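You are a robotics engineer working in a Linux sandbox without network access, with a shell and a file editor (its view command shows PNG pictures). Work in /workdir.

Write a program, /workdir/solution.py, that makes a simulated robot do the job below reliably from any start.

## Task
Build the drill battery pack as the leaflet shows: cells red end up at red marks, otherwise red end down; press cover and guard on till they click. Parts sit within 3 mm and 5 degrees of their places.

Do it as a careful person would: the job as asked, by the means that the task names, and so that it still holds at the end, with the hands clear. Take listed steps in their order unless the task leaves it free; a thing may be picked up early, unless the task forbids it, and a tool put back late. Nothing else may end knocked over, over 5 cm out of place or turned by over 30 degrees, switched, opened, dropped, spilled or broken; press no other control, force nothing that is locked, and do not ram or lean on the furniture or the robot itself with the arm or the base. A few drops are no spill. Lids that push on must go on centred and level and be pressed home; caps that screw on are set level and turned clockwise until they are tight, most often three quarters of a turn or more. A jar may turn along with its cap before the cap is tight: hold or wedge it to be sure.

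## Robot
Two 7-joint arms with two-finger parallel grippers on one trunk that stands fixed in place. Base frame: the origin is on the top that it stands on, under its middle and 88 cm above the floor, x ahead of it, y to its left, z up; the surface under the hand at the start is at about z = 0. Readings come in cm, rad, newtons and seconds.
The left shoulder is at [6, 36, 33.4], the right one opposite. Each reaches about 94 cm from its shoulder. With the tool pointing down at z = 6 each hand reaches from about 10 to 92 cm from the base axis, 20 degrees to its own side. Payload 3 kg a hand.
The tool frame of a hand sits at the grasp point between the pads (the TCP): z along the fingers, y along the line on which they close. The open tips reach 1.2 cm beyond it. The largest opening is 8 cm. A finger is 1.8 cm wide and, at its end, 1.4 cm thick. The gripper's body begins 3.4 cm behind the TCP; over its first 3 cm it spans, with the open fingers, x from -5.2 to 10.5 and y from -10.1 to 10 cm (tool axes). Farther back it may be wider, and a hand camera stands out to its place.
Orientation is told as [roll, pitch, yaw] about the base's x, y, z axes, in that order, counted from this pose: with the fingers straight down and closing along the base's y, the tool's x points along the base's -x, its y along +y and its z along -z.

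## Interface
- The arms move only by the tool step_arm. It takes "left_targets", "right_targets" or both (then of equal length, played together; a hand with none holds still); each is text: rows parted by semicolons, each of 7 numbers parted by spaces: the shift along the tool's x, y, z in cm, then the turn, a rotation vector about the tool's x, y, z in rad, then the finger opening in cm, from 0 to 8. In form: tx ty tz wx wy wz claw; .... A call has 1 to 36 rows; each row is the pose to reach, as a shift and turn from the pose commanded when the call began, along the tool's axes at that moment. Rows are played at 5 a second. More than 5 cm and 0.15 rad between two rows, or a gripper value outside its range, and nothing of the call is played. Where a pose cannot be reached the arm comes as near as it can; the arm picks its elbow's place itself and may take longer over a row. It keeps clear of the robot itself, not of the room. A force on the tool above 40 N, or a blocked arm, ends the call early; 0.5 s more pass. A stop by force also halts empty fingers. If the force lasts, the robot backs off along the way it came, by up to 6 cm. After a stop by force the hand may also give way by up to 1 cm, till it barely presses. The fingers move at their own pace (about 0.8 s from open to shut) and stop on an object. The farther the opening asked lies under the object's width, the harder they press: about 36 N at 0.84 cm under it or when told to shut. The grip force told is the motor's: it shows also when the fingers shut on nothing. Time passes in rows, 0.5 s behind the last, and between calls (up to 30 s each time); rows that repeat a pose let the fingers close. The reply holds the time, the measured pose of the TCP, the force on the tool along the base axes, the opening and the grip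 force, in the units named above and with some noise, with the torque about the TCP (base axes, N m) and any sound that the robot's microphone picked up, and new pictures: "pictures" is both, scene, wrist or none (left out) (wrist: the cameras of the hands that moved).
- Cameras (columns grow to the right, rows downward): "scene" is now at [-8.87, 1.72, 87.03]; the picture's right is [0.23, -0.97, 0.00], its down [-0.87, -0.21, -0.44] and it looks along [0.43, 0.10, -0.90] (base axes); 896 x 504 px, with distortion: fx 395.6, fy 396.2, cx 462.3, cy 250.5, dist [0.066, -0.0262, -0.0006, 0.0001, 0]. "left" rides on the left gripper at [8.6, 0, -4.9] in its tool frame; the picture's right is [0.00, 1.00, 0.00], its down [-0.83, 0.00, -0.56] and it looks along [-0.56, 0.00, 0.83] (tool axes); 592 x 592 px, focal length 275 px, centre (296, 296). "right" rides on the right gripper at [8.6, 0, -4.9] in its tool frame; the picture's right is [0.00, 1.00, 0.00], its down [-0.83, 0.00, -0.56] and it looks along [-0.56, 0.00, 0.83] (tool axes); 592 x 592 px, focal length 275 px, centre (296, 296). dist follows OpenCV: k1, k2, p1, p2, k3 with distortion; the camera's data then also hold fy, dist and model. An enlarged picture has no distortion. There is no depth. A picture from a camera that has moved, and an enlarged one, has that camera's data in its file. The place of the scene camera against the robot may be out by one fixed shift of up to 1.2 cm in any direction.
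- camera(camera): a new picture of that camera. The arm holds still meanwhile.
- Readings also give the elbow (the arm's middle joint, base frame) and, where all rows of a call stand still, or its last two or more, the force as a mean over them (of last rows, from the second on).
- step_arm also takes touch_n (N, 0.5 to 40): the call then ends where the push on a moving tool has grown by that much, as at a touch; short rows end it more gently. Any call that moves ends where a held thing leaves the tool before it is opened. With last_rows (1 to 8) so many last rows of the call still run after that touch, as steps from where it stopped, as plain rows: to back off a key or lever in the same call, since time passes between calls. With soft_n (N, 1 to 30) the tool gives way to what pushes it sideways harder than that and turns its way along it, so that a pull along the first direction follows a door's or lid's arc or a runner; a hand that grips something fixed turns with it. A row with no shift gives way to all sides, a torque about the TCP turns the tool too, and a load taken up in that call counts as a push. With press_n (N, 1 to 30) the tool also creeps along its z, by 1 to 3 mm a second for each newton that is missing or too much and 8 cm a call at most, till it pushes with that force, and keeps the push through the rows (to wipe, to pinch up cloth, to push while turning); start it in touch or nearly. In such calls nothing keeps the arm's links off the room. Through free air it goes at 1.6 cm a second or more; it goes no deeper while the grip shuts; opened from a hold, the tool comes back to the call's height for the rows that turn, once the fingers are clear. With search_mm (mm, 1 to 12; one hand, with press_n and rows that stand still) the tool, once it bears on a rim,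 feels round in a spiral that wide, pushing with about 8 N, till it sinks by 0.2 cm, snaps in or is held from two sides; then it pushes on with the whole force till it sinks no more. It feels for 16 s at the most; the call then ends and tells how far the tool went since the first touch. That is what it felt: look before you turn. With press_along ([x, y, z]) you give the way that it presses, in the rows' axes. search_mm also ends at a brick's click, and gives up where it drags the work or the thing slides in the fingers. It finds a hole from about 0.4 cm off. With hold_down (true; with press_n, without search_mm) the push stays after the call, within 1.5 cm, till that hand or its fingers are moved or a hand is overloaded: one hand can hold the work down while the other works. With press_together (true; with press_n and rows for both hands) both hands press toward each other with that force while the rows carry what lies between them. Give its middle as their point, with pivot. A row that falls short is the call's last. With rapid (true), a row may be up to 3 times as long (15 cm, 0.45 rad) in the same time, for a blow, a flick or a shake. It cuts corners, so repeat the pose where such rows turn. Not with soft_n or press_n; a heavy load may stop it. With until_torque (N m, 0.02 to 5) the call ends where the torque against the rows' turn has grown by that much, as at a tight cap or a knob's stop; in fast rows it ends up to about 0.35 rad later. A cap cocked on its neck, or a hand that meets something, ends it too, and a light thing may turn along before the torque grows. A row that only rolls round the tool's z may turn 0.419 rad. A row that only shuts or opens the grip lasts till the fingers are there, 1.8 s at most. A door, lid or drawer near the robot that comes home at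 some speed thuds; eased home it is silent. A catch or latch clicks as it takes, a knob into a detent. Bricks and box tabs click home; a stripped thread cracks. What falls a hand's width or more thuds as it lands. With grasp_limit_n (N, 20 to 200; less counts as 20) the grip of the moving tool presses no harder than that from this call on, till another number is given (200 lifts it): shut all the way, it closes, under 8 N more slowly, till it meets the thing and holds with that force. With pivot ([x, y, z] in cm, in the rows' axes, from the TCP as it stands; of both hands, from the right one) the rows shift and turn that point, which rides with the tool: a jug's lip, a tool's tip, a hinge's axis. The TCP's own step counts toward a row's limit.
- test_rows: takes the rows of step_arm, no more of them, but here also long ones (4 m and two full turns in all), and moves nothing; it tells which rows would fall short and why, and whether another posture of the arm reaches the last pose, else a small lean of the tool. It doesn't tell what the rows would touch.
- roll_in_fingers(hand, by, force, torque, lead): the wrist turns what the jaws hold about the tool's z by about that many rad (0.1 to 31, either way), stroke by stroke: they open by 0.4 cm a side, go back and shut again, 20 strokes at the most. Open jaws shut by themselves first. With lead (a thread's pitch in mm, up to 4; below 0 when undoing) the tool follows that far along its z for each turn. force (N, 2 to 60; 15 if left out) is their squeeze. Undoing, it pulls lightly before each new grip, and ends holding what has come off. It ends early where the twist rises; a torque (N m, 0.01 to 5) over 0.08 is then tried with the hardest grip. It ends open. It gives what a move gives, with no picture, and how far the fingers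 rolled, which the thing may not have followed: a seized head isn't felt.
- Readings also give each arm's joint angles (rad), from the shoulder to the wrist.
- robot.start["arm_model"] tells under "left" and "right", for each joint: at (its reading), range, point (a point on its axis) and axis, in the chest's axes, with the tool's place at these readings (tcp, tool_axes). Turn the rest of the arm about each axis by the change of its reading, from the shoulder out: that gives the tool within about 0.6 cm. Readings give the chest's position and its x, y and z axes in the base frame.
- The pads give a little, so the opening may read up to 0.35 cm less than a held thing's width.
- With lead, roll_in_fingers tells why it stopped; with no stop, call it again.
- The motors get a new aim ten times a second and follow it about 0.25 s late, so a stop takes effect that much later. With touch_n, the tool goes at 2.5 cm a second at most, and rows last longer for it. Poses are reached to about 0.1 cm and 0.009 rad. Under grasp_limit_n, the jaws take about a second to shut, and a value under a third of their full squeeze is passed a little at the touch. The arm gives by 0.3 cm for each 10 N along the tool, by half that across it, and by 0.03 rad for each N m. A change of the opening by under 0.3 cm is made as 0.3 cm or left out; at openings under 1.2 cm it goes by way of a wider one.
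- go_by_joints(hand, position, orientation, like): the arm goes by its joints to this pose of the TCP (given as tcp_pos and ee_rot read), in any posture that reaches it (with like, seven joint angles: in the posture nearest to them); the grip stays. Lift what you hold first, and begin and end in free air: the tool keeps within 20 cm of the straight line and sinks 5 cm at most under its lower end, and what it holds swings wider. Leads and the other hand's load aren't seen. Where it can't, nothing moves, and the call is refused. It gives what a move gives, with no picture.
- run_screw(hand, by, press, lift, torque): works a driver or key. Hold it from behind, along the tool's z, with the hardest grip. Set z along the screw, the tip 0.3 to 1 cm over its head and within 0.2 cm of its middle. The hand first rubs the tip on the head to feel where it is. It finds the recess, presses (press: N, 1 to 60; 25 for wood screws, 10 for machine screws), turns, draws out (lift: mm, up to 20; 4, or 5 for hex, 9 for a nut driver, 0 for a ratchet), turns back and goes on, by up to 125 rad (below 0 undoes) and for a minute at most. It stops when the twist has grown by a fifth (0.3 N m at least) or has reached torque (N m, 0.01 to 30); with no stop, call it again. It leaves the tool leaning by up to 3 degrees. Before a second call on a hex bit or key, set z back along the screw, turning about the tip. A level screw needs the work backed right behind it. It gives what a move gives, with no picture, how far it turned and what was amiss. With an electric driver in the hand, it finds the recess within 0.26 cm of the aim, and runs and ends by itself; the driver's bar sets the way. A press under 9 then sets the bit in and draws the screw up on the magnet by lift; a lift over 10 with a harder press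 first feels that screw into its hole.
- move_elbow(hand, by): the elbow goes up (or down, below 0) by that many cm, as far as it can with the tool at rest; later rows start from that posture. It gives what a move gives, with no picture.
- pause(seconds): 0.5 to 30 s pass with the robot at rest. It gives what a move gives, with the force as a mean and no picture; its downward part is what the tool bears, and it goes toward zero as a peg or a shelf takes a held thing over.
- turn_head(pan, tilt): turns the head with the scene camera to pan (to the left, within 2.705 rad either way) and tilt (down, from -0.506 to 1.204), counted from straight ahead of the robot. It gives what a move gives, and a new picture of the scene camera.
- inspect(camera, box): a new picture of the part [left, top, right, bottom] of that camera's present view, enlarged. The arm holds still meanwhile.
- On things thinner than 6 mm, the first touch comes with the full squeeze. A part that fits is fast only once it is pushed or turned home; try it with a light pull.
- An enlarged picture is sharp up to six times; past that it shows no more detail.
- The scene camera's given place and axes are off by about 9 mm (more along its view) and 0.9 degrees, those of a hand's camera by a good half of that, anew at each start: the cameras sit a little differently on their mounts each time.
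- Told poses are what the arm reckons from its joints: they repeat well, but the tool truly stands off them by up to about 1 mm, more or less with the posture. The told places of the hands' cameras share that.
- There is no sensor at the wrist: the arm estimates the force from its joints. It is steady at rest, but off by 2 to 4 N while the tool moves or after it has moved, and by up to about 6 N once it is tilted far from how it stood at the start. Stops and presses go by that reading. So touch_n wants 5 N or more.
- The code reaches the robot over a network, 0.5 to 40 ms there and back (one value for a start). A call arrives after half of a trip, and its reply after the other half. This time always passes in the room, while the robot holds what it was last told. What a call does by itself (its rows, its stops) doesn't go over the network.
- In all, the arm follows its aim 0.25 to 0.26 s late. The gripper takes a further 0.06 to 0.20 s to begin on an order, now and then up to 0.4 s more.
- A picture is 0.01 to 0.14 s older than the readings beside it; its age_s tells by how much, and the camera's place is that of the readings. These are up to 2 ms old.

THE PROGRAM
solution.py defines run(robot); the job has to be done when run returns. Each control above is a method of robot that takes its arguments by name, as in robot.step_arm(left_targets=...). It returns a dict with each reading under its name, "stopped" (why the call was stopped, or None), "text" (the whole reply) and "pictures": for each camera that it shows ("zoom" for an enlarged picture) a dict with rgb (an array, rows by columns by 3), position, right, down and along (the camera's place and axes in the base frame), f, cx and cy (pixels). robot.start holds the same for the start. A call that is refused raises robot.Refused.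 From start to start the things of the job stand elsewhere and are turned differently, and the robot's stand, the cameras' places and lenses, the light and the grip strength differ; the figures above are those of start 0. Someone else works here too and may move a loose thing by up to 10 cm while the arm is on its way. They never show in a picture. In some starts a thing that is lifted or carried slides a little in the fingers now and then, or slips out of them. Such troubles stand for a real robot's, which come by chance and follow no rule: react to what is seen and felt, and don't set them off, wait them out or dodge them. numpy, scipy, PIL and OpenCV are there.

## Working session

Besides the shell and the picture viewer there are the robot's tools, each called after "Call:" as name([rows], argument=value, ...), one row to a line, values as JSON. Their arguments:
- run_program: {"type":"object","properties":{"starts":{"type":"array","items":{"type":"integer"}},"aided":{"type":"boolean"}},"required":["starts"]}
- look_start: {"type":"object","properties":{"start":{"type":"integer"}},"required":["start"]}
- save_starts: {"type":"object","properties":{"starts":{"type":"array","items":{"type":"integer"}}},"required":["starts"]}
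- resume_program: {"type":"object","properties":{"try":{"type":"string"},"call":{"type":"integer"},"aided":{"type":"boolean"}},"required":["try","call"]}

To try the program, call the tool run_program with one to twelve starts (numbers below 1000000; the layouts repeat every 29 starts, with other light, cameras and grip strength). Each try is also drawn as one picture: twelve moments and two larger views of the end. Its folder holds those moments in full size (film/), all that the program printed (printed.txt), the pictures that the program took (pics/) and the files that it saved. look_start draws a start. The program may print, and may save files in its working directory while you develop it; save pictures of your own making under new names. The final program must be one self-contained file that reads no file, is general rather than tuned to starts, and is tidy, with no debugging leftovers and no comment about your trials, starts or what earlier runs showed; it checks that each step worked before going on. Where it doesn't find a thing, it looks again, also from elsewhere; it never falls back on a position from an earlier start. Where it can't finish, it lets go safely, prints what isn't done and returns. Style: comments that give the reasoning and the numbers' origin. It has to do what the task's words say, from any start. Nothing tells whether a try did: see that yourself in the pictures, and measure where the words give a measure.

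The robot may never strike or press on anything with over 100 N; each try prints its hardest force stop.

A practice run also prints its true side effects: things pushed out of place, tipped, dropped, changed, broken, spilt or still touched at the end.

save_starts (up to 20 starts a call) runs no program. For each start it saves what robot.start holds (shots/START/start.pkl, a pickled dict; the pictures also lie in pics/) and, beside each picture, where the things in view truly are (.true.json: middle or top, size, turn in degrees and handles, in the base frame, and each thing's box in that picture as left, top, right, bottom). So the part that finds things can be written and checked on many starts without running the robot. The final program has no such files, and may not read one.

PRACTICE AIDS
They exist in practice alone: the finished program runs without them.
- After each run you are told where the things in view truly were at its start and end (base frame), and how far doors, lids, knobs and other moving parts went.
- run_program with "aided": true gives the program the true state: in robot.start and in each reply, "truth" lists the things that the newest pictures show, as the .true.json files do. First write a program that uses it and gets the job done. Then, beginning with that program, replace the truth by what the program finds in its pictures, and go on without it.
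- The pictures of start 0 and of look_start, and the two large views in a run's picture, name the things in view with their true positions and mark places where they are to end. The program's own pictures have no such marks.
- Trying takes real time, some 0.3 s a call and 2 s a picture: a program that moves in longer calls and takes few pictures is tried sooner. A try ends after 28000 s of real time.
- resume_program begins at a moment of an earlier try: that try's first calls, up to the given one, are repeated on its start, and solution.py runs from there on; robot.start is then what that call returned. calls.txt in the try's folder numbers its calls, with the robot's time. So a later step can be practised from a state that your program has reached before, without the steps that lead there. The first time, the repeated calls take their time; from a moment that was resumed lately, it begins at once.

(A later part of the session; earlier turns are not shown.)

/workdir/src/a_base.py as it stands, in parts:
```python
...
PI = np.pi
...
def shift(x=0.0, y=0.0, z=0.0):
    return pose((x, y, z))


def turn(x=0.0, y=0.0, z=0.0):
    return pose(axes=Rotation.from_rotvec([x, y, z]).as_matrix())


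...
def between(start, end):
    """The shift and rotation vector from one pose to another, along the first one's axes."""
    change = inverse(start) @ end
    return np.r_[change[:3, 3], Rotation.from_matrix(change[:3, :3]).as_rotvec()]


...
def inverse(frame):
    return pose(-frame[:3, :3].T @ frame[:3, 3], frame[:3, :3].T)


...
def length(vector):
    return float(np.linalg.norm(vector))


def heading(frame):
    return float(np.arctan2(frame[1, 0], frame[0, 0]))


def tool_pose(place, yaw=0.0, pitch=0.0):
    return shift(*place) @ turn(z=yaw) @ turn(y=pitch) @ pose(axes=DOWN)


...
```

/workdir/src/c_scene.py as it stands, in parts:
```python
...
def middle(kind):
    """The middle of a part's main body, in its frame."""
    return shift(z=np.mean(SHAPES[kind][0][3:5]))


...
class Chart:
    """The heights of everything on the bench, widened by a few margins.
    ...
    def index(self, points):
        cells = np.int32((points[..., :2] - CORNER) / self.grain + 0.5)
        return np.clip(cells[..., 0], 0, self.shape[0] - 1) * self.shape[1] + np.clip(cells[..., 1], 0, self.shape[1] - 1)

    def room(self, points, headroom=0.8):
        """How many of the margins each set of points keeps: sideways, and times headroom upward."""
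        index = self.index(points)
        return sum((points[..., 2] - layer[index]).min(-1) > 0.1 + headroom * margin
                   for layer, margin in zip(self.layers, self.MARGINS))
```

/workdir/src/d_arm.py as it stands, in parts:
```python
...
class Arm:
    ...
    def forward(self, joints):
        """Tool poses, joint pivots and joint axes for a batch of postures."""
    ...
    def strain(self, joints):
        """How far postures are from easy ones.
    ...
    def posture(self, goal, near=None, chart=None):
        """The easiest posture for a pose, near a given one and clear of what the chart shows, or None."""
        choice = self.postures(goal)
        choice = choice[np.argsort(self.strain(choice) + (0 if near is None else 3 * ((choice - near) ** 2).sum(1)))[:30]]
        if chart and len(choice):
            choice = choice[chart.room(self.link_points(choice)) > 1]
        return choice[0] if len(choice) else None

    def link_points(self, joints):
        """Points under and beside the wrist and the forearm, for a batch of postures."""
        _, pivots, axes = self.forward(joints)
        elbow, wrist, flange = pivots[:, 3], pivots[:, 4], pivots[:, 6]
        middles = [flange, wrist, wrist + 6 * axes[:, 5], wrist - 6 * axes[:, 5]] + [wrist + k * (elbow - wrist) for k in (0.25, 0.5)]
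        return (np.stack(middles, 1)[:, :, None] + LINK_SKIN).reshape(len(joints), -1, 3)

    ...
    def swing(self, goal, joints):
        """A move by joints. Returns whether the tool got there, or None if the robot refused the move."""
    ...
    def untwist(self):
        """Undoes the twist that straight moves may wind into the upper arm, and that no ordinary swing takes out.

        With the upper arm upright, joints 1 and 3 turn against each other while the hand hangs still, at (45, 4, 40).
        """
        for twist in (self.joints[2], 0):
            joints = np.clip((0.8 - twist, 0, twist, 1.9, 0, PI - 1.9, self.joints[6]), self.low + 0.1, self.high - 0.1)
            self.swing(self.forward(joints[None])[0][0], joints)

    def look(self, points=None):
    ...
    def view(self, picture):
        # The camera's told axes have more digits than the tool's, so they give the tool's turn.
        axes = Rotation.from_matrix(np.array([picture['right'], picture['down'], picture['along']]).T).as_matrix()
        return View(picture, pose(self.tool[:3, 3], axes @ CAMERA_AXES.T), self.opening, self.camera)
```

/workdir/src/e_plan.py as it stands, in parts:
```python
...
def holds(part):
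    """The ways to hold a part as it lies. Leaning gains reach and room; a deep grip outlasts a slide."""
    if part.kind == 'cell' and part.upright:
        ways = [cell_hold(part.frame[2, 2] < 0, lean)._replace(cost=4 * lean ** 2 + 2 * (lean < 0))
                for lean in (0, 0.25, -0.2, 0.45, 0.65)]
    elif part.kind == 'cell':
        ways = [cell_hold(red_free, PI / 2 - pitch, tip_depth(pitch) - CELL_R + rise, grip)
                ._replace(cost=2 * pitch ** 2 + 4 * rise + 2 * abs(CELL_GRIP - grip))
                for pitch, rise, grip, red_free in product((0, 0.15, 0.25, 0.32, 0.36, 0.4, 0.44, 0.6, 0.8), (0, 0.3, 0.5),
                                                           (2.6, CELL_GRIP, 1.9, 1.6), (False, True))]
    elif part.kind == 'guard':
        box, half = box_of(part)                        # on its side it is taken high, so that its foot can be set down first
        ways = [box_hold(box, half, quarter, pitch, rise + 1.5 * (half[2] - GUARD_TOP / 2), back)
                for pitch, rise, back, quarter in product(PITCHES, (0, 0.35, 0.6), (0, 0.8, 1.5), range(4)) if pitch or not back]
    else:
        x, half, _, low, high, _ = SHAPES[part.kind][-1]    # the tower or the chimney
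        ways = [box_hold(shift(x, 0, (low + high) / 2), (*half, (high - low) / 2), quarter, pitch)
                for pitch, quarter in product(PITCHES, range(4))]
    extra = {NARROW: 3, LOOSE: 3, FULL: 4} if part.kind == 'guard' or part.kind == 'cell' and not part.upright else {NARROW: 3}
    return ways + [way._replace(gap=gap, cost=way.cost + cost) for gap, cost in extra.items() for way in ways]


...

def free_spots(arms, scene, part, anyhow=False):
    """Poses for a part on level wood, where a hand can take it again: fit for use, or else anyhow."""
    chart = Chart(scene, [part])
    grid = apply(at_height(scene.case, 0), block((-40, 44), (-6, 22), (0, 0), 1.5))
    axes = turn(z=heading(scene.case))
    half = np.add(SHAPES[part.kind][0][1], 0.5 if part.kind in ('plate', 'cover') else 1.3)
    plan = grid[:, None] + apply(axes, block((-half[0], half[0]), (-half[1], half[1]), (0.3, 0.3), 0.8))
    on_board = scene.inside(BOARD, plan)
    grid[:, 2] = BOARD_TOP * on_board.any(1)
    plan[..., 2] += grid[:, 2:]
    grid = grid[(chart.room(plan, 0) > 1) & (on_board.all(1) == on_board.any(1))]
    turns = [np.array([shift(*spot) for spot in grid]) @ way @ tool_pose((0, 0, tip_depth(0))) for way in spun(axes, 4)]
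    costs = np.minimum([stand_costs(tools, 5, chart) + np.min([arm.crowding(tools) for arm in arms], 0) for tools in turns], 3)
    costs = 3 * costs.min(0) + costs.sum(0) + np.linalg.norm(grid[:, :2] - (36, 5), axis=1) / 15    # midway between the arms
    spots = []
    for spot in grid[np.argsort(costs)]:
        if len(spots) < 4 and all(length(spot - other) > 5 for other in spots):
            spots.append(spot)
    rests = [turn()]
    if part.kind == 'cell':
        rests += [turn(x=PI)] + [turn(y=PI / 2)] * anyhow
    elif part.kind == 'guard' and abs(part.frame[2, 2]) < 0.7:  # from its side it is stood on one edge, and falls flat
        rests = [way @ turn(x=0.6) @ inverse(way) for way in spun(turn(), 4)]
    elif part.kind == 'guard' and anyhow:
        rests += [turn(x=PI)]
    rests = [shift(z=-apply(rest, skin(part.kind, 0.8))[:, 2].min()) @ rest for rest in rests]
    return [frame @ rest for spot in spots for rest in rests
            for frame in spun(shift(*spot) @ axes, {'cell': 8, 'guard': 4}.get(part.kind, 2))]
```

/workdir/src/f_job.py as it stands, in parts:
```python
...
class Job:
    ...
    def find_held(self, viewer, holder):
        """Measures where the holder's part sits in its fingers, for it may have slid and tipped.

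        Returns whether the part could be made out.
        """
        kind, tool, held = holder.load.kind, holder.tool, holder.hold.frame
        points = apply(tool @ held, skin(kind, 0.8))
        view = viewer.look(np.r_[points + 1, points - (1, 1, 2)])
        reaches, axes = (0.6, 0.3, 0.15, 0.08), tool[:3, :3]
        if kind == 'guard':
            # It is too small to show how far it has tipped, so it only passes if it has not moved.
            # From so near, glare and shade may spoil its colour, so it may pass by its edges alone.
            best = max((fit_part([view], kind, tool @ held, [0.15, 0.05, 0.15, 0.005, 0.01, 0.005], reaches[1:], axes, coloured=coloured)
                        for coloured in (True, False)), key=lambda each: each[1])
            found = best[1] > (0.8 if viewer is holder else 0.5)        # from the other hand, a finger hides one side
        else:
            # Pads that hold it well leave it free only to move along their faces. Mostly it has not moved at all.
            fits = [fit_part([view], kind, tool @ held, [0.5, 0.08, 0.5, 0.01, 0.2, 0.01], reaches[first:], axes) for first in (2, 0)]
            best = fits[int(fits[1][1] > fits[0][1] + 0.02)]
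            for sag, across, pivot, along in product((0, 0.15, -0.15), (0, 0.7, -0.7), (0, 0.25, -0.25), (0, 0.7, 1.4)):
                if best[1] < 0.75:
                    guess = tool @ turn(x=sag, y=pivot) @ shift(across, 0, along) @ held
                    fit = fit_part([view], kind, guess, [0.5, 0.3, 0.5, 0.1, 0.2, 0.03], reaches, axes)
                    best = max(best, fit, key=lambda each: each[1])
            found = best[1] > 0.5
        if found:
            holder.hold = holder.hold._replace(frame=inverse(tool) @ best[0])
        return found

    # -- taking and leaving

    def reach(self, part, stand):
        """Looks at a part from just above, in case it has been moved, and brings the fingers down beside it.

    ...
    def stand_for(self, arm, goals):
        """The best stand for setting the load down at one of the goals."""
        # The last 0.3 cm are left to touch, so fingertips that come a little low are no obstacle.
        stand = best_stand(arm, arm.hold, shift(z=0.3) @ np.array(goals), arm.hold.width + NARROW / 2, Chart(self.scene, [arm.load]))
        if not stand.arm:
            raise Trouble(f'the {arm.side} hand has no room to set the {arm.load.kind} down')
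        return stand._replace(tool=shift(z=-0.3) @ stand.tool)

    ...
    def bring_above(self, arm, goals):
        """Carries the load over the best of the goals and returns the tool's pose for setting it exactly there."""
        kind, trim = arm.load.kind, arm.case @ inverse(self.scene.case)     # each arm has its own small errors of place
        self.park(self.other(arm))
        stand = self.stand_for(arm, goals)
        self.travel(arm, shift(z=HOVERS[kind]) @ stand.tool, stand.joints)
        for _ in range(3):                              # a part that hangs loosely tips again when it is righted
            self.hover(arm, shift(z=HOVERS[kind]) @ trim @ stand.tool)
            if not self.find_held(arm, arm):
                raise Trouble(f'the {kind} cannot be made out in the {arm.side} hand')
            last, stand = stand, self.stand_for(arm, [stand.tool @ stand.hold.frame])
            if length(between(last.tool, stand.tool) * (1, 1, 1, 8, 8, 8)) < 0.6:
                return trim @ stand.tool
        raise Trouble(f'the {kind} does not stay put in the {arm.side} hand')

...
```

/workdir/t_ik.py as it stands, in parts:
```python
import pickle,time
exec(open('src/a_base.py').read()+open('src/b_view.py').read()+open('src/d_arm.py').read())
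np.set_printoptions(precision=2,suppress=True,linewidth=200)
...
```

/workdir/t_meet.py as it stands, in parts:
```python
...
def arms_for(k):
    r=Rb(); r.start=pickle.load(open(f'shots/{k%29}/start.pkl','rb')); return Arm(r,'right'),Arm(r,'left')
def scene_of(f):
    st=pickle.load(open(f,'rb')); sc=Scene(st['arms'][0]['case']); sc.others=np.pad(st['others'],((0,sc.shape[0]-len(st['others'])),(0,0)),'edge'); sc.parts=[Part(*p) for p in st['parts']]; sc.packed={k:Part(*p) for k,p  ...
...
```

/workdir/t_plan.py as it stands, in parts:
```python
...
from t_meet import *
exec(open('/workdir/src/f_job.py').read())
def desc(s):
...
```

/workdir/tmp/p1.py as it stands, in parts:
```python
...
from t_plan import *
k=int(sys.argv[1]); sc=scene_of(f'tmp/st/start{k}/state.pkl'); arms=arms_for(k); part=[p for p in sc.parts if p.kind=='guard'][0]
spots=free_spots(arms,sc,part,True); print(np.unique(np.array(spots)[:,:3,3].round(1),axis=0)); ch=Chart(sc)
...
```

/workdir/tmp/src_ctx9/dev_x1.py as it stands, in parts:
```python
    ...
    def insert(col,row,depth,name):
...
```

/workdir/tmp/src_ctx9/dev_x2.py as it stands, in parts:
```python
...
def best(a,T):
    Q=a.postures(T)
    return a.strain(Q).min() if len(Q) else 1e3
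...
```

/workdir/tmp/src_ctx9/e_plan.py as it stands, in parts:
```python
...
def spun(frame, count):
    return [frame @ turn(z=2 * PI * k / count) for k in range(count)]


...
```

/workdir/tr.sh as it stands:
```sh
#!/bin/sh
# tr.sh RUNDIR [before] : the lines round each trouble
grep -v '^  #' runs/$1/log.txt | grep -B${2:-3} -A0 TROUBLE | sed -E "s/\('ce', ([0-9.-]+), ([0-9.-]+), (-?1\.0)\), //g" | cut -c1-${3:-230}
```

```bash
cd /workdir && for r in 038_start178 038_start186 039_start197 039_start213; do echo == $r; grep -n -B7 -A5 move_elbow runs/$r/log.txt | cut -c1-200 | head -30; done
```

```text
== 038_start178
327-  #280 518.3 step l [48.28 33.41 22.  ] o4.43 F [1.8, 1.0, 1.2] q [ 0.1 -0.3 -0.1  2.8 -0.1  0.4 -3. ]  
328-  #281 519.9 go_b l [33.97 16.21 37.99] o4.43 F [2.5, 0.4, 1.8] q [ 0.5 -0.8  0.1  2.7 -0.1  1.  -2.5]  
329-  #282 523.0 go_b l [27.95 55.84 47.99] o4.43 F [1.4, 0.4, 0.6] q [-0.7 -0.8 -0.   2.4  0.   1.6 -0.7]  
330-  #283 525.0 go_b r [ 34.01 -16.16  38.03] o3.98 F [0.2, -2.5, -0.7] q [-0.3 -0.9  0.7  2.5  0.5  1.4  0.1]  
331-  #284 529.4 go_b r [ 34.03 -16.18  38.04] o3.98 F [-0.4, 0.0, 1.6] q [ 0.6 -0.7  0.   2.6 -0.   1.2 -2.5]  
332-  #285 534.5 go_b r [ 34.05 -16.18  38.03] o3.98 F [0.5, -1.7, 0.2] q [ 0.6 -0.7 -0.   2.6 -0.   1.2  0.6]  
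333-  #287 535.9 step r [ 34.05 -16.19  38.03] o3.98 F [0.6, -1.8, 0.1] q [ 0.6 -0.7 -0.   2.6 -0.   1.2  0.6]  
334:  #288 move_elbow
335- TROUBLE the right hand has no clear way
336-  #289 541.4 go_b r [39.32  7.97 30.06] o3.98 F [1.8, -1.3, 2.5] q [ 0.7  0.   0.2  2.1 -0.   1.  -2.2]  
337-  #290 camera
338-  #291 543.0 go_b r [ 37.85 -13.07  30.02] o3.98 F [1.3, 1.3, 2.3] q [ 0.6 -0.4 -0.   2.6  0.   1.  -1.9]  
339-  #292 camera
== 038_start186
229-  #198 335.0 step l [45.22 41.35  1.5 ] o3.65 F [-2.0, 0.0, 1.2] q [-0.1  0.4 -0.   2.7  0.1  0.1 -0.2] {'touch_n': 8} 
230-  #199 336.3 step l [45.21 41.35  1.49] o2.10 F [-2.6, -0.1, 0.9] q [-0.1  0.4 -0.   2.7  0.1  0.1 -0.2]  
231-  #201 338.7 step l [45.15 41.36 15.98] o2.10 F [-0.9, -1.8, -1.4] q [-0.1 -0.1 -0.1  2.7 -0.   0.5 -0.1]  
232-  #202 340.4 go_b l [34.01 16.18 38.01] o2.10 F [-0.6, 0.4, -0.9] q [ 0.3 -0.7  0.3  2.6  0.2  1.3  0.4]  
233-  #203 342.7 go_b l [37.95  1.07 30.33] o2.10 F [0.3, 0.4, 1.5] q [ 0.9 -0.2 -0.1  2.4 -0.   1.  -0.7]  
234-  #204 346.2 go_b r [ 34.01 -16.18  39.97] o2.74 F [2.9, -1.3, 2.8] q [ 0.3 -0.7 -0.3  2.9  1.5  1.4  0.9]  
235-  #206 347.9 step r [ 33.98 -16.2   37.94] o2.74 F [3.1, -2.0, 2.6] q [ 0.3 -0.7 -0.3  3.   1.5  1.4  0.8]  
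236:  #207 move_elbow
237- TROUBLE the right hand has no clear way
238-  #209 350.2 step r [ 33.96 -16.2   40.05] o2.74 F [3.0, -0.2, 2.5] q [ 0.1 -0.7 -0.1  2.9  1.5  1.5  0.9]  
239-  #210 353.2 go_b r [ 28.   -55.82  48.  ] o2.74 F [0.0, 0.9, 0.6] q [-0.7 -0.8 -0.   2.4  0.   1.6 -0.7]  
240-  #211 355.5 go_b l [37.8   1.15 30.22] o2.10 F [0.8, 3.1, -2.1] q [ 0.9 -0.3  0.   2.6 -1.2  0.7  0.3]  
241-  #212 358.6 go_b r [37.97 -8.4  39.99] o2.74 F [2.4, -1.9, 2.6] q [ 0.5 -0.5 -0.2  2.8  1.7  1.3  0. ]  
== 039_start197
225-  #193 345.2 step l [36.7  30.77  2.91] o3.58 F [-1.0, 0.7, 1.0] q [-1.5 -0.7  2.1  2.8  1.6  0.6  1. ] {'touch_n': 8} 
226-  #194 346.3 step l [36.7  30.77  2.91] o2.11 F [-1.3, 0.4, 0.9] q [-1.5 -0.7  2.1  2.8  1.6  0.6  1. ]  
227-  #196 348.3 step l [36.74 30.88 15.99] o2.11 F [-1.0, -0.5, -1.5] q [-0.8 -0.8  1.2  2.9  1.   0.9  1.4]  
228-  #198 349.7 step l [36.72 30.85 21.99] o2.11 F [-0.2, 0.2, -0.2] q [-0.7 -0.9  1.   2.9  0.9  1.1  1.4]  
229-  #199 353.3 go_b l [37.97  1.11 30.31] o2.11 F [-2.0, -0.4, 0.7] q [ 0.9 -0.2 -0.1  2.4 -0.   1.  -0.7]  
230-  #200 356.7 go_b r [ 33.99 -16.21  39.96] o2.75 F [0.8, -0.7, -1.4] q [ 0.3 -0.7 -0.3  2.9  1.5  1.4  0.9]  
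231-  #202 358.4 step r [ 34.03 -16.23  38.02] o2.75 F [0.6, 0.7, -0.9] q [ 0.3 -0.7 -0.3  3.   1.5  1.4  0.8]  
232:  #203 move_elbow
233- TROUBLE the right hand has no clear way
234-  #205 360.6 step r [ 34.02 -16.23  39.99] o2.75 F [1.0, -1.2, -2.2] q [ 0.1 -0.7 -0.1  2.9  1.5  1.5  0.9]  
235-  #206 363.6 go_b r [ 27.98 -55.82  47.95] o2.75 F [2.2, 0.9, -0.5] q [-0.7 -0.8  0.   2.4  0.   1.6 -0.7]  
236-  #207 365.9 go_b l [37.76  1.09 30.21] o2.11 F [-0.7, 1.2, -0.9] q [ 1.  -0.3 -0.   2.6 -1.2  0.7  0.3]  
237-  #208 369.0 go_b r [38.03 -8.37 39.99] o2.75 F [0.4, -0.3, -0.9] q [ 0.5 -0.5 -0.2  2.8  1.7  1.3  0. ]  
== 039_start213
206-  #176 315.8 go_b r [41.97 31.33 16.  ] o0.00 F [-0.4, 0.4, 0.5] q [ 1.   0.9  0.1  1.2 -0.   1.1 -1.8]  
207-  #177 317.0 step r [41.99 31.38 10.43] o3.59 F [0.4, 0.9, -0.4] q [ 1.   1.   0.1  1.2 -0.1  1.  -1.8]  
208-  #178 camera
209-  refit 0.63 [ 0.021 -0.018  0.008] [-0.001  0.    -0.011]
210-  #180 320.6 step r [42.   31.38  4.45] o3.59 F [1.3, 1.4, -0.2] q [ 1.   1.1  0.1  1.1 -0.1  0.9 -1.8] {'touch_n': 8} 
211-  #181 322.0 step r [42.   31.38  4.47] o2.16 F [1.1, 1.5, 0.2] q [ 1.   1.1  0.1  1.1 -0.1  0.9 -1.8]  
212-  #183 329.1 step r [ 33.99 -16.22  37.95] o2.16 F [-0.7, 0.9, 0.2] q [ 0.8 -0.7 -0.1  2.6 -0.1  1.2 -2.2]  
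213:  #184 move_elbow
214- TROUBLE the right hand has no clear way
215-  #185 334.3 go_b r [37.95 -1.37 29.95] o2.16 F [-0.9, -1.2, -2.2] q [ 0.2 -0.1  0.2  2.7  2.   1.4 -1.1]  
216-  #186 337.6 go_b l [38.    8.45 30.  ] o2.75 F [0.1, 3.4, -1.6] q [-0.4 -0.3  0.6  2.8  1.8  1.6 -1. ]  
217-  #187 338.4 step r [37.94 -1.36 29.96] o2.16 F [-0.9, -1.2, -2.2] q [ 0.2 -0.1  0.2  2.7  2.   1.4 -1.1]  
218-  #188 339.3 step l [38.    6.37 29.98] o3.57 F [-0.6, 3.8, -1.3] q [-0.3 -0.2  0.6  2.8  1.9  1.5 -1. ]  
--
419-STEP cover after call 360 cpu 124
420- route 1.2 cover [48.4 25.   0. ] [-0.  0.  1.] r c0.4 tilt0.00 yaw-0 gap 1.4 -> r c0.8 tilt0.00 yaw180
421-  #361 706.1 go_b l [28.03 55.85 48.  ] o3.17 F [0.3, 0.3, -1.6] q [-0.7 -0.8 -0.   2.4  0.   1.6 -0.7]  
422-  #362 708.2 go_b r [ 33.96 -16.14  37.93] o3.61 F [-0.9, -0.4, -0.6] q [-0.3 -0.9  0.7  2.5  0.5  1.4  0.1]  
423-  #363 710.8 go_b r [ 34.02 -16.18  38.02] o3.61 F [0.1, 0.1, -0.2] q [ 0.8 -0.7 -0.2  2.6 -0.1  1.3  0.7]  
424-  #364 712.0 go_b r [ 34.02 -16.19  38.03] o3.61 F [-0.2, 0.9, -1.0] q [ 0.7 -0.7 -0.   2.6 -0.   1.2  0.6]  
425-  #366 713.5 step r [ 34.02 -16.19  38.03] o3.61 F [-0.2, 0.9, -1.0] q [ 0.7 -0.7 -0.   2.6 -0.   1.2  0.6]  
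426:  #367 move_elbow
427- TROUBLE the right hand has no clear way
428-STEP cover after call 367 cpu 125
429- route 1.2 cover [48.4 25.   0. ] [-0.  0.  1.] l c0.4 tilt0.00 yaw-0 gap 1.4 -> l c0.8 tilt0.00 yaw180
430-  #368 717.8 go_b r [ 27.96 -55.79  48.03] o3.61 F [0.2, -0.7, -0.7] q [-0.7 -0.8  0.   2.4  0.   1.6 -0.7]  
431-  #369 720.1 go_b l [48.46 27.56 40.04] o3.17 F [-0.2, 0.8, -1.6] q [ 0.2 -0.4  0.   2.3  0.   1.2  0.2]  
```

```bash
cd /workdir && for r in 033_start187 033_start193 033_start194 035_start0; do echo == $r; grep -v REFUSED runs/$r/log.txt | grep -m1 -B4 -A5 move_elbow  | cut -c1-170 | head -30; done; grep -n "STEP" -A12 runs/039_start197/log.txt | grep -A14 "after call 18[0-9]" | cut -c1-200 | head -40
```

```text
== 033_start187
  #240 449.2 go_b r [ 33.95 -16.22  37.96] o2.83 F [0.3, 1.2, 0.0] q [ 0.7 -0.3 -0.2  2.3  0.2  1.7  0.5]  
  #241 453.7 go_b r [ 33.98 -16.19  38.  ] o2.83 F [2.0, -2.6, 0.3] q [ 1.1 -1.2 -0.5  3.  -1.1  0.8 -2.2]  
  #242 458.4 go_b r [ 33.95 -16.19  38.05] o2.83 F [0.7, -1.2, 0.2] q [ 0.6 -0.7 -0.   2.6 -0.   1.2  0.6]  
  #243 459.9 step r [ 33.94 -16.19  38.04] o2.83 F [0.6, -1.4, 0.1] q [ 0.6 -0.7 -0.   2.6 -0.   1.2  0.6]  
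  #244 move_elbow
 TROUBLE the right hand has no clear way
  #245 463.0 go_b r [33.81 13.01 29.91] o2.83 F [0.3, -1.6, 0.6] q [ 1.   0.3 -0.1  1.8  0.5  1.5  0.8]  
  #246 inspect
  cells [0.0, 0.94, 0.89, 0.0, 0.93, 0.0, 0.0, 0.94, 0.0, 0.94, 0.94, 0.0, 0.95, 0.0, 0.0, 0.94, 0.0, 0.94, 0.95, 0.0] 0
STEP plate after call 246 cpu 72
== 033_start193
  #218 388.3 step l [ 29.21 -25.46  16.  ] o2.10 F [-0.6, 0.7, -1.0] q [ 1.1  0.5  0.1  1.8 -0.1  0.8 -0.3]  
  #219 390.2 go_b l [38.    1.13 30.34] o2.10 F [-2.0, -0.7, 1.5] q [ 0.8 -0.2 -0.   2.4 -0.   1.  -0.7]  
  #220 393.6 go_b r [ 33.99 -16.17  39.97] o2.84 F [1.1, 3.0, -0.8] q [ 0.3 -0.7 -0.3  2.9  1.5  1.4  0.9]  
  #221 395.2 step r [ 34.   -16.21  38.04] o2.84 F [1.2, 3.1, 0.3] q [ 0.3 -0.7 -0.3  3.   1.5  1.4  0.8]  
  #222 move_elbow
 TROUBLE the right hand has no clear way
  #224 397.5 step r [ 33.98 -16.18  39.92] o2.84 F [1.6, 3.0, -1.0] q [ 0.1 -0.7 -0.1  2.9  1.5  1.5  0.9]  
  #225 400.4 go_b r [ 27.99 -55.87  48.  ] o2.84 F [0.2, 0.9, -0.1] q [-0.7 -0.8 -0.   2.4  0.   1.6 -0.7]  
  #226 402.7 go_b l [37.77  1.1  30.24] o2.10 F [-1.7, 0.2, -0.2] q [ 0.9 -0.3  0.   2.6 -1.1  0.7  0.3]  
  #227 405.8 go_b r [37.98 -8.36 40.01] o2.84 F [1.2, 2.7, -0.2] q [ 0.5 -0.5 -0.2  2.8  1.7  1.3  0. ]  
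== 033_start194
  #157 287.6 go_b l [33.95 16.18 37.97] o2.11 F [3.0, 3.8, 0.8] q [ 0.3 -0.7  0.3  2.6  0.2  1.3  0.5]  
  #158 290.0 go_b l [38.01  1.06 30.36] o2.11 F [0.7, 0.2, 0.5] q [ 0.9 -0.2 -0.   2.4 -0.   1.  -0.7]  
  #159 293.5 go_b r [ 33.98 -16.17  39.99] o2.77 F [0.0, 2.6, -0.3] q [ 0.3 -0.7 -0.3  2.9  1.5  1.4  0.9]  
  #160 295.2 step r [ 34.01 -16.23  38.06] o2.77 F [0.4, 2.1, -0.8] q [ 0.3 -0.7 -0.3  3.   1.5  1.4  0.8]  
  #161 move_elbow
 TROUBLE the right hand has no clear way
  #163 297.6 step r [ 34.01 -16.2   40.02] o2.77 F [1.0, 0.5, 0.4] q [ 0.1 -0.7 -0.1  2.9  1.5  1.5  0.9]  
  #164 300.5 go_b r [ 27.94 -55.84  48.03] o2.77 F [0.6, 0.7, -0.8] q [-0.7 -0.8  0.   2.4  0.   1.6 -0.7]  
  #165 302.9 go_b l [37.78  1.11 30.19] o2.11 F [2.0, 2.3, -0.9] q [ 0.9 -0.3  0.   2.6 -1.2  0.7  0.3]  
  #166 306.0 go_b r [37.99 -8.4  40.01] o2.77 F [2.0, 1.2, 1.0] q [ 0.5 -0.5 -0.2  2.8  1.7  1.3  0. ]  
== 035_start0
  #279 532.9 go_b l [33.94 16.18 40.  ] o2.11 F [0.2, -1.0, -1.7] q [ 0.3 -0.7  0.2  2.5  0.2  1.3 -3. ]  
  #280 536.8 go_b l [38.01  0.66 30.31] o2.11 F [0.4, 1.1, -1.1] q [ 0.8 -0.2 -0.   2.4 -0.   1.  -0.7]  
  #281 540.2 go_b r [ 33.98 -16.23  39.97] o3.60 F [-3.7, 2.3, 0.3] q [ 0.3 -0.7 -0.3  2.9  1.5  1.4  0.9]  
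  #282 541.9 step r [ 33.97 -16.19  38.  ] o3.60 F [-2.6, 1.8, -0.3] q [ 0.3 -0.7 -0.3  3.   1.5  1.4  0.8]  
  #283 move_elbow
 TROUBLE the right hand has no clear way
  #285 544.3 step r [ 33.99 -16.18  40.02] o3.60 F [-1.7, 0.8, -0.6] q [ 0.1 -0.7 -0.1  2.9  1.5  1.5  0.9]  
  #286 547.3 go_b r [ 27.93 -55.81  47.99] o3.60 F [0.6, -0.1, -0.6] q [-0.7 -0.8  0.   2.4  0.   1.6 -0.7]  
  #287 549.6 go_b l [37.71  0.68 30.22] o2.11 F [2.8, -0.8, -0.6] q [ 1.  -0.3  0.   2.6 -1.2  0.7  0.3]  
  #288 552.7 go_b r [37.98 -8.83 40.  ] o3.60 F [-1.4, 0.9, 0.3] q [ 0.5 -0.5 -0.3  2.8  1.7  1.3  0. ]  
217:STEP (-1, -1) after call 186 cpu 62
218- route 4.7 cell [36.3 32.   2.5] [ 0.33 -0.94  0.  ] l c1.5 tilt0.00 yaw109 gap 1.4 -> r c0.7 tilt0.00 yaw90
219-  #187 331.9 go_b r [ 33.99 -16.21  38.05] o2.75 F [2.2, -0.2, 0.1] q [ 0.6 -0.5 -0.1  2.4  0.1  1.4  0.5]  
220-  #188 334.9 go_b r [ 27.97 -55.79  48.03] o2.75 F [3.3, 0.8, -1.9] q [-0.7 -0.8  0.   2.4  0.   1.6 -0.7]  
221-  #189 338.9 go_b l [36.62 30.97 15.96] o8.00 F [0.9, 0.2, -0.1] q [-0.4 -0.5  0.8  3.   0.6  0.6  1.7]  
222-  #190 340.2 step l [36.62 30.99  8.88] o3.58 F [-2.1, 2.3, 1.0] q [-0.7 -0.1  1.   3.   0.4  0.2  1.8]  
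223-  #191 camera
224-  refit 0.98 [ 0.101 -0.148  0.01 ] [ 0.    -0.003  0.   ]
225-  #193 345.2 step l [36.7  30.77  2.91] o3.58 F [-1.0, 0.7, 1.0] q [-1.5 -0.7  2.1  2.8  1.6  0.6  1. ] {'touch_n': 8} 
226-  #194 346.3 step l [36.7  30.77  2.91] o2.11 F [-1.3, 0.4, 0.9] q [-1.5 -0.7  2.1  2.8  1.6  0.6  1. ]  
227-  #196 348.3 step l [36.74 30.88 15.99] o2.11 F [-1.0, -0.5, -1.5] q [-0.8 -0.8  1.2  2.9  1.   0.9  1.4]  
228-  #198 349.7 step l [36.72 30.85 21.99] o2.11 F [-0.2, 0.2, -0.2] q [-0.7 -0.9  1.   2.9  0.9  1.1  1.4]  
229-  #199 353.3 go_b l [37.97  1.11 30.31] o2.11 F [-2.0, -0.4, 0.7] q [ 0.9 -0.2 -0.1  2.4 -0.   1.  -0.7]  
--
257:STEP (0, -1) after call 223 cpu 65
```

```bash
cd /workdir && python - <<'E'
def sub(f,a,b):
    s=open(f).read(); assert s.count(a)==1,(f,a,s.count(a)); open(f,'w').write(s.replace(a,b))
sub('src/d_arm.py','''        With the upper arm upright, joints 1 and 3 turn against each other while the hand hangs still, at (45, 4, 40).
        """
        for twist in (self.joints[2], 0):
            joints = np.clip((0.8 - twist, 0, twist, 1.9, 0, PI - 1.9, self.joints[6]), self.low + 0.1, self.high - 0.1)
            self.swing(self.forward(joints[None])[0][0], joints)
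''','''        With the upper arm upright, joints 1 and 3 can turn against each other while the hand hangs
        almost still, 40 above the middle of the bench.
        """
        twist, roll = self.joints[[2, 6]]
        for joints in ((0.8 - twist, 0, twist, 1.9, 0, 1.24, roll), (0.8, -0.3, 0, 2.2, 0, 1.24, roll)) if abs(twist) > 1.5 else ():
            joints = np.clip(joints, self.low + 0.1, self.high - 0.1)
            self.swing(self.forward(joints[None])[0][0], joints)
''')
sub('src/f_job.py','''            found = best[1] > 0.5
        if found:
            holder.hold = holder.hold._replace(frame=inverse(tool) @ best[0])
''','''            found = best[1] > 0.5
        frame = best[0]
        if kind == 'cell':                              # blur makes so slim a thing look thicker, and so up to 2.5 % nearer
            ray = (frame - view.frame)[:3, 3]
            nearer = (tool @ held - frame)[:3, 3] @ ray / (ray @ ray)
            frame = shift(*ray * np.clip(nearer, 0, 0.025)) @ frame
        if found:
            holder.hold = holder.hold._replace(frame=inverse(tool) @ frame)
''')
sub('src/f_job.py','''            last, stand = stand, self.stand_for(arm, [stand.tool @ stand.hold.frame])
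            if length(between(last.tool, stand.tool) * (1, 1, 1, 8, 8, 8)) < 0.6:
                return trim @ stand.tool
''','''            seat = stand.tool @ stand.hold.frame
            tool = seat @ inverse(arm.hold.frame)
            change = length(between(stand.tool, tool) * (1, 1, 1, 8, 8, 8))
            if change > 0.3:                            # more than the chart's margins cover
                stand = self.stand_for(arm, [seat])
            if change < 0.6:
                return trim @ tool
''')
E
cat > tmp/p2.py <<'E'
import sys; sys.path.insert(0,'/workdir')
from t_plan import *
import inspect
src=open('/workdir/src/e_plan.py').read(); src=src[src.index('def free_spots'):]
src=src.replace("costs = 3 * costs.min(0)","c4=costs; costs = 3 * costs.min(0)").replace("len(spots) < 4","len(spots) < 14").replace("    rests = [turn()]","    print(' '.join('(%.0f,%.0f)%.1f/%.1f'%(*s[:2],costs[i],c4[:,i].min()) for s in spots for i in [np.argmin(abs(grid-s).sum(1))]))\n    rests = [turn()]")
exec(src)
for k in map(int,sys.argv[1:]):
    sc=scene_of(f'tmp/st/start{k}/state.pkl'); arms=arms_for(k); part=[p for p in sc.parts if p.kind=='guard'][0]; print(k%29,end=' '); free_spots(arms,sc,part,True)
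E
python tmp/p2.py 206 49 42 60 2 84
```

```text
3 (47,33)9.5/0.3 (47,39)12.6/0.3 (31,-27)15.5/1.1 (25,-1)19.4/2.5 (37,6)21.1/3.0 (40,11)21.5/3.0 (31,-1)21.5/3.0 (37,15)21.7/3.0 (47,26)22.6/3.0 (26,27)22.6/3.0 (26,33)23.0/3.0 (37,-25)23.0/3.0 (25,-28)23.3/3.0 (26,39)23.4/3.0
20 (47,34)9.5/0.3 (29,-25)9.5/0.3 (37,11)10.6/0.3 (37,17)14.2/1.1 (29,-6)14.8/1.6 (37,5)21.0/3.0 (26,-1)21.8/3.0 (47,-5)22.0/3.0 (26,27)22.6/3.0 (50,29)22.8/3.0 (37,-25)23.0/3.0 (25,33)23.0/3.0 (23,-25)23.2/3.0 (34,-29)23.3/3.0
13 (37,11)10.6/0.3 (29,-6)11.8/1.0 (50,34)12.3/0.3 (29,-25)15.1/1.0 (37,5)21.0/3.0 (39,15)21.7/3.0 (26,-1)21.8/3.0 (47,-6)22.0/3.0 (47,26)22.6/3.0 (26,27)22.6/3.0 (37,-25)23.0/3.0 (26,33)23.0/3.0 (23,-25)23.2/3.0 (34,-30)23.3/3.0
2 (29,-26)5.1/0.3 (26,-17)9.1/0.3 (38,16)9.7/0.0 (48,34)10.3/0.3 (37,5)21.0/3.0 (40,10)21.4/3.0 (47,-5)22.0/3.0 (47,26)22.6/3.0 (26,28)22.6/3.0 (37,-25)23.0/3.0 (26,34)23.0/3.0 (23,-25)23.2/3.0 (34,-29)23.3/3.0 (26,40)23.4/3.0
2 (26,-18)9.1/0.3 (38,12)9.5/0.0 (29,-25)9.6/0.3 (48,33)10.3/0.3 (37,5)21.0/3.0 (37,18)21.9/3.0 (47,26)22.6/3.0 (26,27)22.6/3.0 (37,-25)23.0/3.0 (26,33)23.0/3.0 (23,-25)23.2/3.0 (34,-30)23.3/3.0 (26,39)23.4/3.0 (26,-30)23.4/3.0
26 (35,-1)7.4/0.0 (37,10)9.3/0.0 (38,16)10.9/0.3 (25,-16)11.8/0.3 (38,4)13.2/1.0 (50,34)15.1/1.0 (39,-4)21.6/3.0 (47,26)22.6/3.0 (26,28)22.6/3.0 (26,34)23.0/3.0 (31,-25)23.0/3.0 (25,-25)23.1/3.0 (28,-29)23.4/3.0 (26,40)23.4/3.0
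```

```bash
cd /workdir && python - <<'E'
def sub(f,a,b):
    s=open(f).read(); assert s.count(a)==1,(f,a,s.count(a)); open(f,'w').write(s.replace(a,b))
sub('src/e_plan.py',"{'cell': 8, 'guard': 4}.get(part.kind, 2))]","12 if part.kind in ('cell', 'guard') else 2)]")
sub('src/e_plan.py','''    if part.kind == 'guard':
        ways = spun(shift(*(part.frame @ middle('guard'))[:3, 3]) @ turn(z=heading(scene.case)), 12)
    elif part.kind == 'cell' and not part.upright:      # it rolls across its axis
        ways = spun(shift(*part.frame[:3, 3]) @ turn(z=np.arctan2(part.frame[1, 2], part.frame[0, 2])), 2)
    else:
        return []
    chart, found = Chart(scene, [part]), []
    for way in ways:                                    # the push goes along its y
''','''    if part.kind in ('plate', 'cover') or part.kind == 'cell' and part.upright:
        return []
    chart, found = Chart(scene, [part]), []
    for way in spun(shift(*(part.frame @ middle(part.kind))[:3, 3]) @ turn(z=heading(scene.case)), 12):    # the push goes along its y
''')
E
python t_plan.py 206 32 49 42 tmp/mid/039_start199/state.pkl
```

```text
3 27s
   12.1 guard (44,14 lying) R c5.6 tilt0.45 yaw7 gap2.6 -> R c1.3 tilt0.45 yaw-150 SIDE [-2.2  0.9  0. ] [19s]
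     aside at [24.8 -1.1  0.9] z [0. 0. 1.]
   -- 0s
   4.9 cell (32,45) L c1.5 tilt0.45 yaw-45 -> L c2.6 tilt0.45 yaw-90 [0s]
   -- 1s
3 28s
   13.3 guard (44,14 lying) R c5.8 tilt0.45 yaw14 gap2.6 -> R c1.3 tilt0.45 yaw-150 SIDE [-2.2  0.9  0. ] [17s]
     aside at [24.8 -1.   0.9] z [-0. -0.  1.]
   -- 0s
   4.7 cell (32,45) L c1.2 tilt0.45 yaw-14 -> L c2.6 tilt0.45 yaw-90 [1s]
   -- 2s
20 34s
   15.5 guard (44,15 lying) R c5.3 tilt0.45 yaw-22 gap2.6 -> R c2.0 tilt0.45 yaw-90 SIDE [-2.5 -2.5  0. ] [16s]
     aside at [ 29.3 -25.    0. ] z [ 0. -0.  1.]
   -- 0s
   12.8 cell (46,41 lying) L c4.3 tilt0.08 yaw158 gap2.6 -> R c1.0 tilt0.00 yaw-90 meet 10 0.7 [4s]
   -- 3s
13 62s
   -- 0s
   7.6 cell (37,51 lying) L c1.7 tilt0.36 yaw89 -> R c0.2 tilt0.00 yaw-30 meet 7 0.7 [13s]
     aside at [29.2 -7.   3. ] z [0. 0. 1.]
   14.2 cell (30,51 lying) L c5.8 tilt0.45 yaw111 gap2.6 -> R c1.3 tilt0.00 yaw-90 meet 10 0.8 SIDE [-0.8 -0.8  0. ] [2s]
   -- 11s
   13.8 guard (43,17) R c9.7 tilt0.65 yaw-155 -> R c0.1 tilt0.65 yaw0 SIDE [-1.4  3.3  0. ] [28s]
25 143s
   SHOVE cell [45.1 17.7  1.2] by [-0.01  7.    0.  ] R c5.2 tilt0.54 yaw-8 gap0.0 tcp (array([44.6, 18.2,  3.2]), array([-0.  ,  0.96,  0.3 ])) [83s]
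   12.5 cell (45,25 lying) L c1.6 tilt0.60 yaw-107 gap2.6 -> L c1.6 tilt0.97 yaw120 [19s]
     aside at [46.8 35.   2.1] z [-0.  0.  1.]
   5.4 guard (36,9) L c2.6 tilt0.25 yaw29 -> L c0.1 tilt0.25 yaw150 [37s]
     aside at [46.8 35.   0. ] z [ 0. -0.  1.]
   -- 0s
```

```bash
cd /workdir && grep -B8 -A8 "did not get above" runs/039_start210/log.txt | cut -c1-260; echo; ./tr.sh 039_start213 6 200; echo; grep -B7 -A3 "touched something" runs/039_start197/log.txt | cut -c1-260
```

```text
 route 3.2 plate [ 20.3 -15.    0.8] [-0.1  0.   1. ] l c1.7 tilt0.36 yaw-21 gap 1.4 -> l c0.7 tilt0.45 yaw90
  #221 381.8 go_b r [ 33.98 -16.23  37.97] o3.63 F [-0.7, -1.7, 0.2] q [ 0.8 -0.3 -0.3  2.3  0.2  1.7  0.5]  
  #223 383.0 step r [ 33.94 -16.22  39.99] o3.63 F [-3.8, -1.9, -0.6] q [ 0.8 -0.3 -0.3  2.2  0.2  1.8  0.5]  
  #224 386.2 go_b r [ 28.   -55.81  48.  ] o3.63 F [0.7, 1.6, 0.9] q [-0.7 -0.8  0.   2.4  0.   1.6 -0.7]  
  #225 388.2 go_b l [34.01 16.18 37.99] o2.86 F [0.1, 1.4, 2.4] q [-0.3 -0.9  0.7  2.5  0.5  1.4  0.1]  
  #227 389.4 step l [34.   16.17 40.  ] o2.86 F [1.2, 0.8, 0.9] q [-0.3 -0.9  0.7  2.5  0.5  1.5  0.1]  
  #228 394.6 go_b l [ 17.61 -14.    39.98] o2.86 F [-1.8, 0.2, 1.6] q [ 2.5  0.  -1.2  1.8  0.3  1.6  0.8]  
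  #229 395.7 step l [ 17.57 -14.01  33.84] o3.65 F [0.6, 1.6, 2.1] q [ 2.4  0.1 -1.2  2.   0.3  1.4  0.7]  left hand out of reach, approached as far as the arm can: row 3 (row 3: the arm would meet the other arm; short by 2.2 cm and 0.0 rad)
 TROUBLE the left hand did not get above the plate
  #230 397.9 go_b l [34.02 16.22 37.93] o3.65 F [-1.0, 0.0, 2.7] q [ 1.7 -0.7 -0.9  2.3 -0.3  1.7  0.7]  
  #231 402.6 go_b l [28.   55.77 48.03] o3.65 F [0.2, 1.3, 0.8] q [-0.7 -0.8  0.   2.4  0.   1.6 -0.7]  
  #232 404.5 go_b r [ 33.99 -16.15  38.  ] o3.63 F [0.8, -0.2, 1.2] q [-0.3 -0.9  0.7  2.5  0.5  1.4  0.1]  
  #233 407.4 go_b r [33.74  3.05 30.01] o3.63 F [0.1, -0.9, 1.0] q [ 0.9  0.1 -0.1  2.   0.4  1.5  0.6]  
  #234 inspect
  cells [0.0, 0.94, 0.89, 0.0, 0.81, 0.0, 0.89, 0.0, 0.95, 0.0, 0.89, 0.0, 0.0, 0.94, 0.89, 0.0, 0.0, 0.94, 0.89, 0.0, 0.8, 0.0, 0.89, 0.0, 0.95, 0.0, 0.89, 0.0, 0.0, 0.94, 0.89, 0.0, 0.0, 0.94, 0.89, 0.0, 0.95, 0.0, 0.89, 0.0] 0
STEP plate after call 234 cpu 53
 route 5.0 plate [ 20.3 -15.    0.8] [-0.1  0.   1. ] r c3.8 tilt0.43 yaw66 gap 1.4 -> r c0.4 tilt0.45 yaw-180

  held 0.88 (2) [ 0.065  0.023 -0.047] [-0.001 -0.005 -0.   ]
  lowered 0.12 [ 0.043  0.005 -0.111 -0.003  0.003 -0.001]
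STEP (-1, -1) after call 149 cpu 45
 route 0.8 cell [32.3 29.6  3.1] [-0.  0. -1.] r c0.1 tilt0.00 yaw36 gap 1.4 -> r c0.7 tilt0.00 yaw90
  go_by_joints REFUSED it found no way there; nothing moved right [32.3 29.6 16. ] [0.   0.   0.62] [ 1.2  0.7 -0.   1.5  0.   0.9  0.6]
  refit 0.82 [ 0.03  -0.097  0.011] [ 0.002 -0.001 -0.025]
 TROUBLE the cell slipped out of the right hand
  cells [0.0, 0.94, 0.89, 0.0, 0.95, 0.0, 0.89, 0.0, 0.0, 0.0, 0.0, 0.94, 0.89, 0.0, 0.0, 0.0, 0.95, 0.0, 0.89, 0.0, 0.0, 0.0, 0.0, 0.94, 0.89, 0.0, 0.0, 0.0, 0.95, 0.0, 0.89, 0.0] 0
 found True [('co', 48.4, 25.0, 1.0), ('pl', 23.9, -11.7, 1.0), ('gu', 42.0, -7.6, 1.0), ('ce', 36.6, 25.4, -0.0), ('ce', 46.0, 13.5, 0.0), ('ce', 30.9, 41.4, 0.05)]
STEP (-1, -1) after call 175 cpu 55
 route 4.3 cell [42.  31.4  3.1] [-0. -0.  1.] r c0.8 tilt0.00 yaw166 gap 1.4 -> l c1.0 tilt0.00 yaw-90
  refit 0.63 [ 0.021 -0.018  0.008] [-0.001  0.    -0.011]
 TROUBLE the right hand has no clear way
--
 route 6.8 cell [30.9 41.4  1.3] [-0.    1.    0.05] r c1.8 tilt0.41 yaw90 gap 1.4 -> r c1.1 tilt1.21 yaw45
  go_by_joints REFUSED it found no way there; nothing moved right [30.9 39.6 16. ] [-0.   -0.41  1.57] [ 1.1  0.8  0.2  1.4 -0.   0.5 -0.4]
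  go_by_joints REFUSED it found no way there; nothing moved right [30.9 39.6 22. ] [-0.   -0.41  1.57] [ 1.1  0.7  0.2  1.4 -0.   0.6 -0.4]
  refit 0.93 [ 0.073 -0.136 -0.05 ] [0.047 0.032 0.001]
 ASIDE
  lowered 2.78 [ 2.593 -0.03  -1.016 -0.002  0.002  0.003]
 TROUBLE the cell met something before it was down
--
  refit 0.97 [-0.031  0.007  0.013] [ 0.    -0.004 -0.   ]
  held 0.94 (2) [-0.158  0.121 -0.17 ] [ 0.    -0.011 -0.001]
  held 0.97 (2) [-0.046 -0.015  0.108] [ 0.003  0.005 -0.   ]
  lowered 1.94 [ 0.036  0.021 -1.942  0.001 -0.002 -0.001]
  pushed None part z 0.20 [-0.11, 0.07, -0.03]
STEP (2, -1) after call 293 cpu 87
 TROUBLE no hand can take the cell
--
  refit 0.85 [-0.049  0.024 -0.032] [-0.001 -0.002 -0.001]
  held 0.87 (2) [ 0.016 -0.011  0.017] [-0.004  0.    -0.003]
  lowered -0.06 [-0.011 -0.02   0.055 -0.004 -0.002 -0.001]
  confirm 0.92 (1) [ 0.047  0.041 -0.08 ]
STEP cover after call 360 cpu 124
 route 1.2 cover [48.4 25.   0. ] [-0.  0.  1.] r c0.4 tilt0.00 yaw-0 gap 1.4 -> r c0.8 tilt0.00 yaw180
 TROUBLE the right hand has no clear way

 route 6.7 cell [44.2 20.9  2.2] [0. 0. 1.] l c1.8 tilt0.45 yaw107 gap 1.4 -> r c1.6 tilt0.00 yaw90
  #241 429.3 step l [25.86 12.81 40.  ] o2.75 F [-0.5, 0.1, -0.6] q [ 0.8 -0.7  0.1  2.5 -0.1  1.5 -0.7]  
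  #242 433.7 go_b l [44.14 20.84 39.96] o2.75 F [-1.7, 1.4, 1.6] q [ 1.6 -1.3 -1.   2.5 -0.8  1.2 -3.4]  
  #243 436.6 step l [44.1  20.87  9.84] o3.55 F [-0.4, 0.0, 0.1] q [ 1.7 -1.2 -1.9  2.7 -1.6  0.7 -3.3]  
  #244 camera
  refit 0.70 [ 0.047 -0.015  0.007] [ 0.001 -0.001  0.007]
  #246 439.9 step l [44.26 20.94  5.04] o3.55 F [-1.4, 0.5, 0.0] q [ 1.8 -1.3 -2.   2.6 -1.8  0.6 -3.2] {'touch_n': 8} the left forearm leant on something, up to 41 N | stopped in row 7 (left hand): the arm was blocked (forearm on something outside); the comma
 TROUBLE the left hand touched something on its way to the cell
  #248 442.1 step l [44.25 21.   29.94] o3.55 F [-0.9, 1.2, 0.4] q [ 1.5 -1.3 -1.2  2.7 -1.   1.  -3.4]  the left forearm leant on something, up to 12 N
  #250 443.6 step l [44.19 21.1  40.01] o3.55 F [-0.3, 1.9, -1.6] q [ 1.5 -1.3 -1.   2.5 -0.8  1.2 -3.4]  
  #251 448.0 go_b l [28.01 55.75 48.02] o3.55 F [0.1, -0.2, 0.3] q [-0.7 -0.8  0.   2.4  0.   1.6 -0.7]  
```

```bash
cd /workdir && grep -h "leant\|blocked" runs/03[3-9]*/log.txt | wc -l; grep -c "leant\|blocked" runs/03[3-9]*/log.txt | grep -v ':0'; grep "leant" runs/039_start197/log.txt | cut -c100-420; ls runs/039_start197/film; cat > tmp/p3.py <<'E'
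import sys; sys.path.insert(0,'/workdir')
from t_plan import *
f=sorted(glob.glob('runs/039_start197/state*'))[0]; sc=scene_of(f); R,L=arms_for(197); ch=Chart(sc)
for q in ([1.6,-1.3,-1.,2.5,-0.8,1.2,-3.4],[1.7,-1.2,-1.9,2.7,-1.6,0.7,-3.3],[1.8,-1.3,-2.,2.6,-1.8,0.6,-3.2]):
    q=np.array([q]); t,p,a=L.forward(q); print(t[0][:3,3].round(1),t[0][:3,2].round(2),'elbow',p[0,3].round(1),'wrist',p[0,4].round(1),'flange',p[0,6].round(1),'ax6',a[0,5].round(2),'room',ch.room(L.link_points(q)),L.strain(q))
T=tool_pose((44.2,20.9,3.9),np.radians(107),0.45)
for pit in (.45,-.45):
  for z in (3.9,10,16,25,40):
    T=tool_pose((44.2,20.9,z),np.radians(107),pit); q=L.posture(T); print(pit,z,T[:3,2].round(2),None if q is None else (q.round(1),L.strain(q[None]).round(1)))
E
python tmp/p3.py
```

```text
3
runs/039_start197/log.txt:2
runs/039_start213/log.txt:1
3.2] {'touch_n': 8} the left forearm leant on something, up to 41 N | stopped in row 7 (left hand): the arm was blocked (forearm on something outside); the commanded pose is now the measured one
3.4]  the left forearm leant on something, up to 12 N
00_0s.png
01_26s.png
02_53s.png
03_109s.png
04_137s.png
05_178s.png
06_223s.png
07_284s.png
08_357s.png
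09_467s.png
10_595s.png
11_716s.png
[44.  18.9 40.3] [ 0.09 -0.46 -0.88] elbow [13.8 65.1 46.2] wrist [37.8 35.2 54.6] flange [43.  23.6 49.2] ax6 [ 0.87  0.46 -0.15] room [5] [8.069]
[41.5 20.8  8.2] [ 0.07 -0.39 -0.92] elbow [17.7 65.2 42.4] wrist [36.7 36.2 23.9] flange [40.8 24.7 17.4] ax6 [ 0.92  0.38 -0.09] room [0] [7.088]
[44.3 18.3  6.5] [ 0.15 -0.47 -0.87] elbow [20.4 64.9 38.5] wrist [38.6 35.3 20.1] flange [42.7 23.  15.2] ax6 [ 0.95  0.31 -0.  ] room [0] [5.475]
0.45 3.9 [ 0.13 -0.42 -0.9 ] (array([-0.6,  0.6,  0.5,  2.5, -1.5, -0.2, -3.1]), array([0.7]))
0.45 10 [ 0.13 -0.42 -0.9 ] (array([-0.1,  0.1,  0.5,  2.7,  1.4,  0.3,  1. ]), array([0.5]))
0.45 16 [ 0.13 -0.42 -0.9 ] (array([ 0.4, -0.1, -0.1,  2.8,  1.1,  0.4,  1.3]), array([0.2]))
0.45 25 [ 0.13 -0.42 -0.9 ] (array([ 0.1, -0.4,  0.2,  2.8,  0.8,  0.7,  1.6]), array([0.2]))
0.45 40 [ 0.13 -0.42 -0.9 ] (array([-0.6, -0.8,  0.6,  2.5,  0.9,  1.3,  1.6]), array([0.8]))
-0.45 3.9 [-0.13  0.42 -0.9 ] (array([-0.5,  0.6,  0.9,  2.4, -1. ,  1. , -3.2]), array([1.5]))
-0.45 10 [-0.13  0.42 -0.9 ] (array([-0.8,  0.7,  1.3,  2.4, -1.1,  1.3, -3.2]), array([2.4]))
-0.45 16 [-0.13  0.42 -0.9 ] (array([-1. ,  0.8,  1.5,  2.4, -1.1,  1.5, -3.2]), array([3.2]))
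-0.45 25 [-0.13  0.42 -0.9 ] (array([ 2.1, -1.1, -1.3,  2.3, -1.1,  1.9, -3.1]), array([3.1]))
-0.45 40 [-0.13  0.42 -0.9 ] (array([ 2.4, -1.4, -1. ,  2. , -1.1,  2.4, -3. ]), array([2.3]))
```

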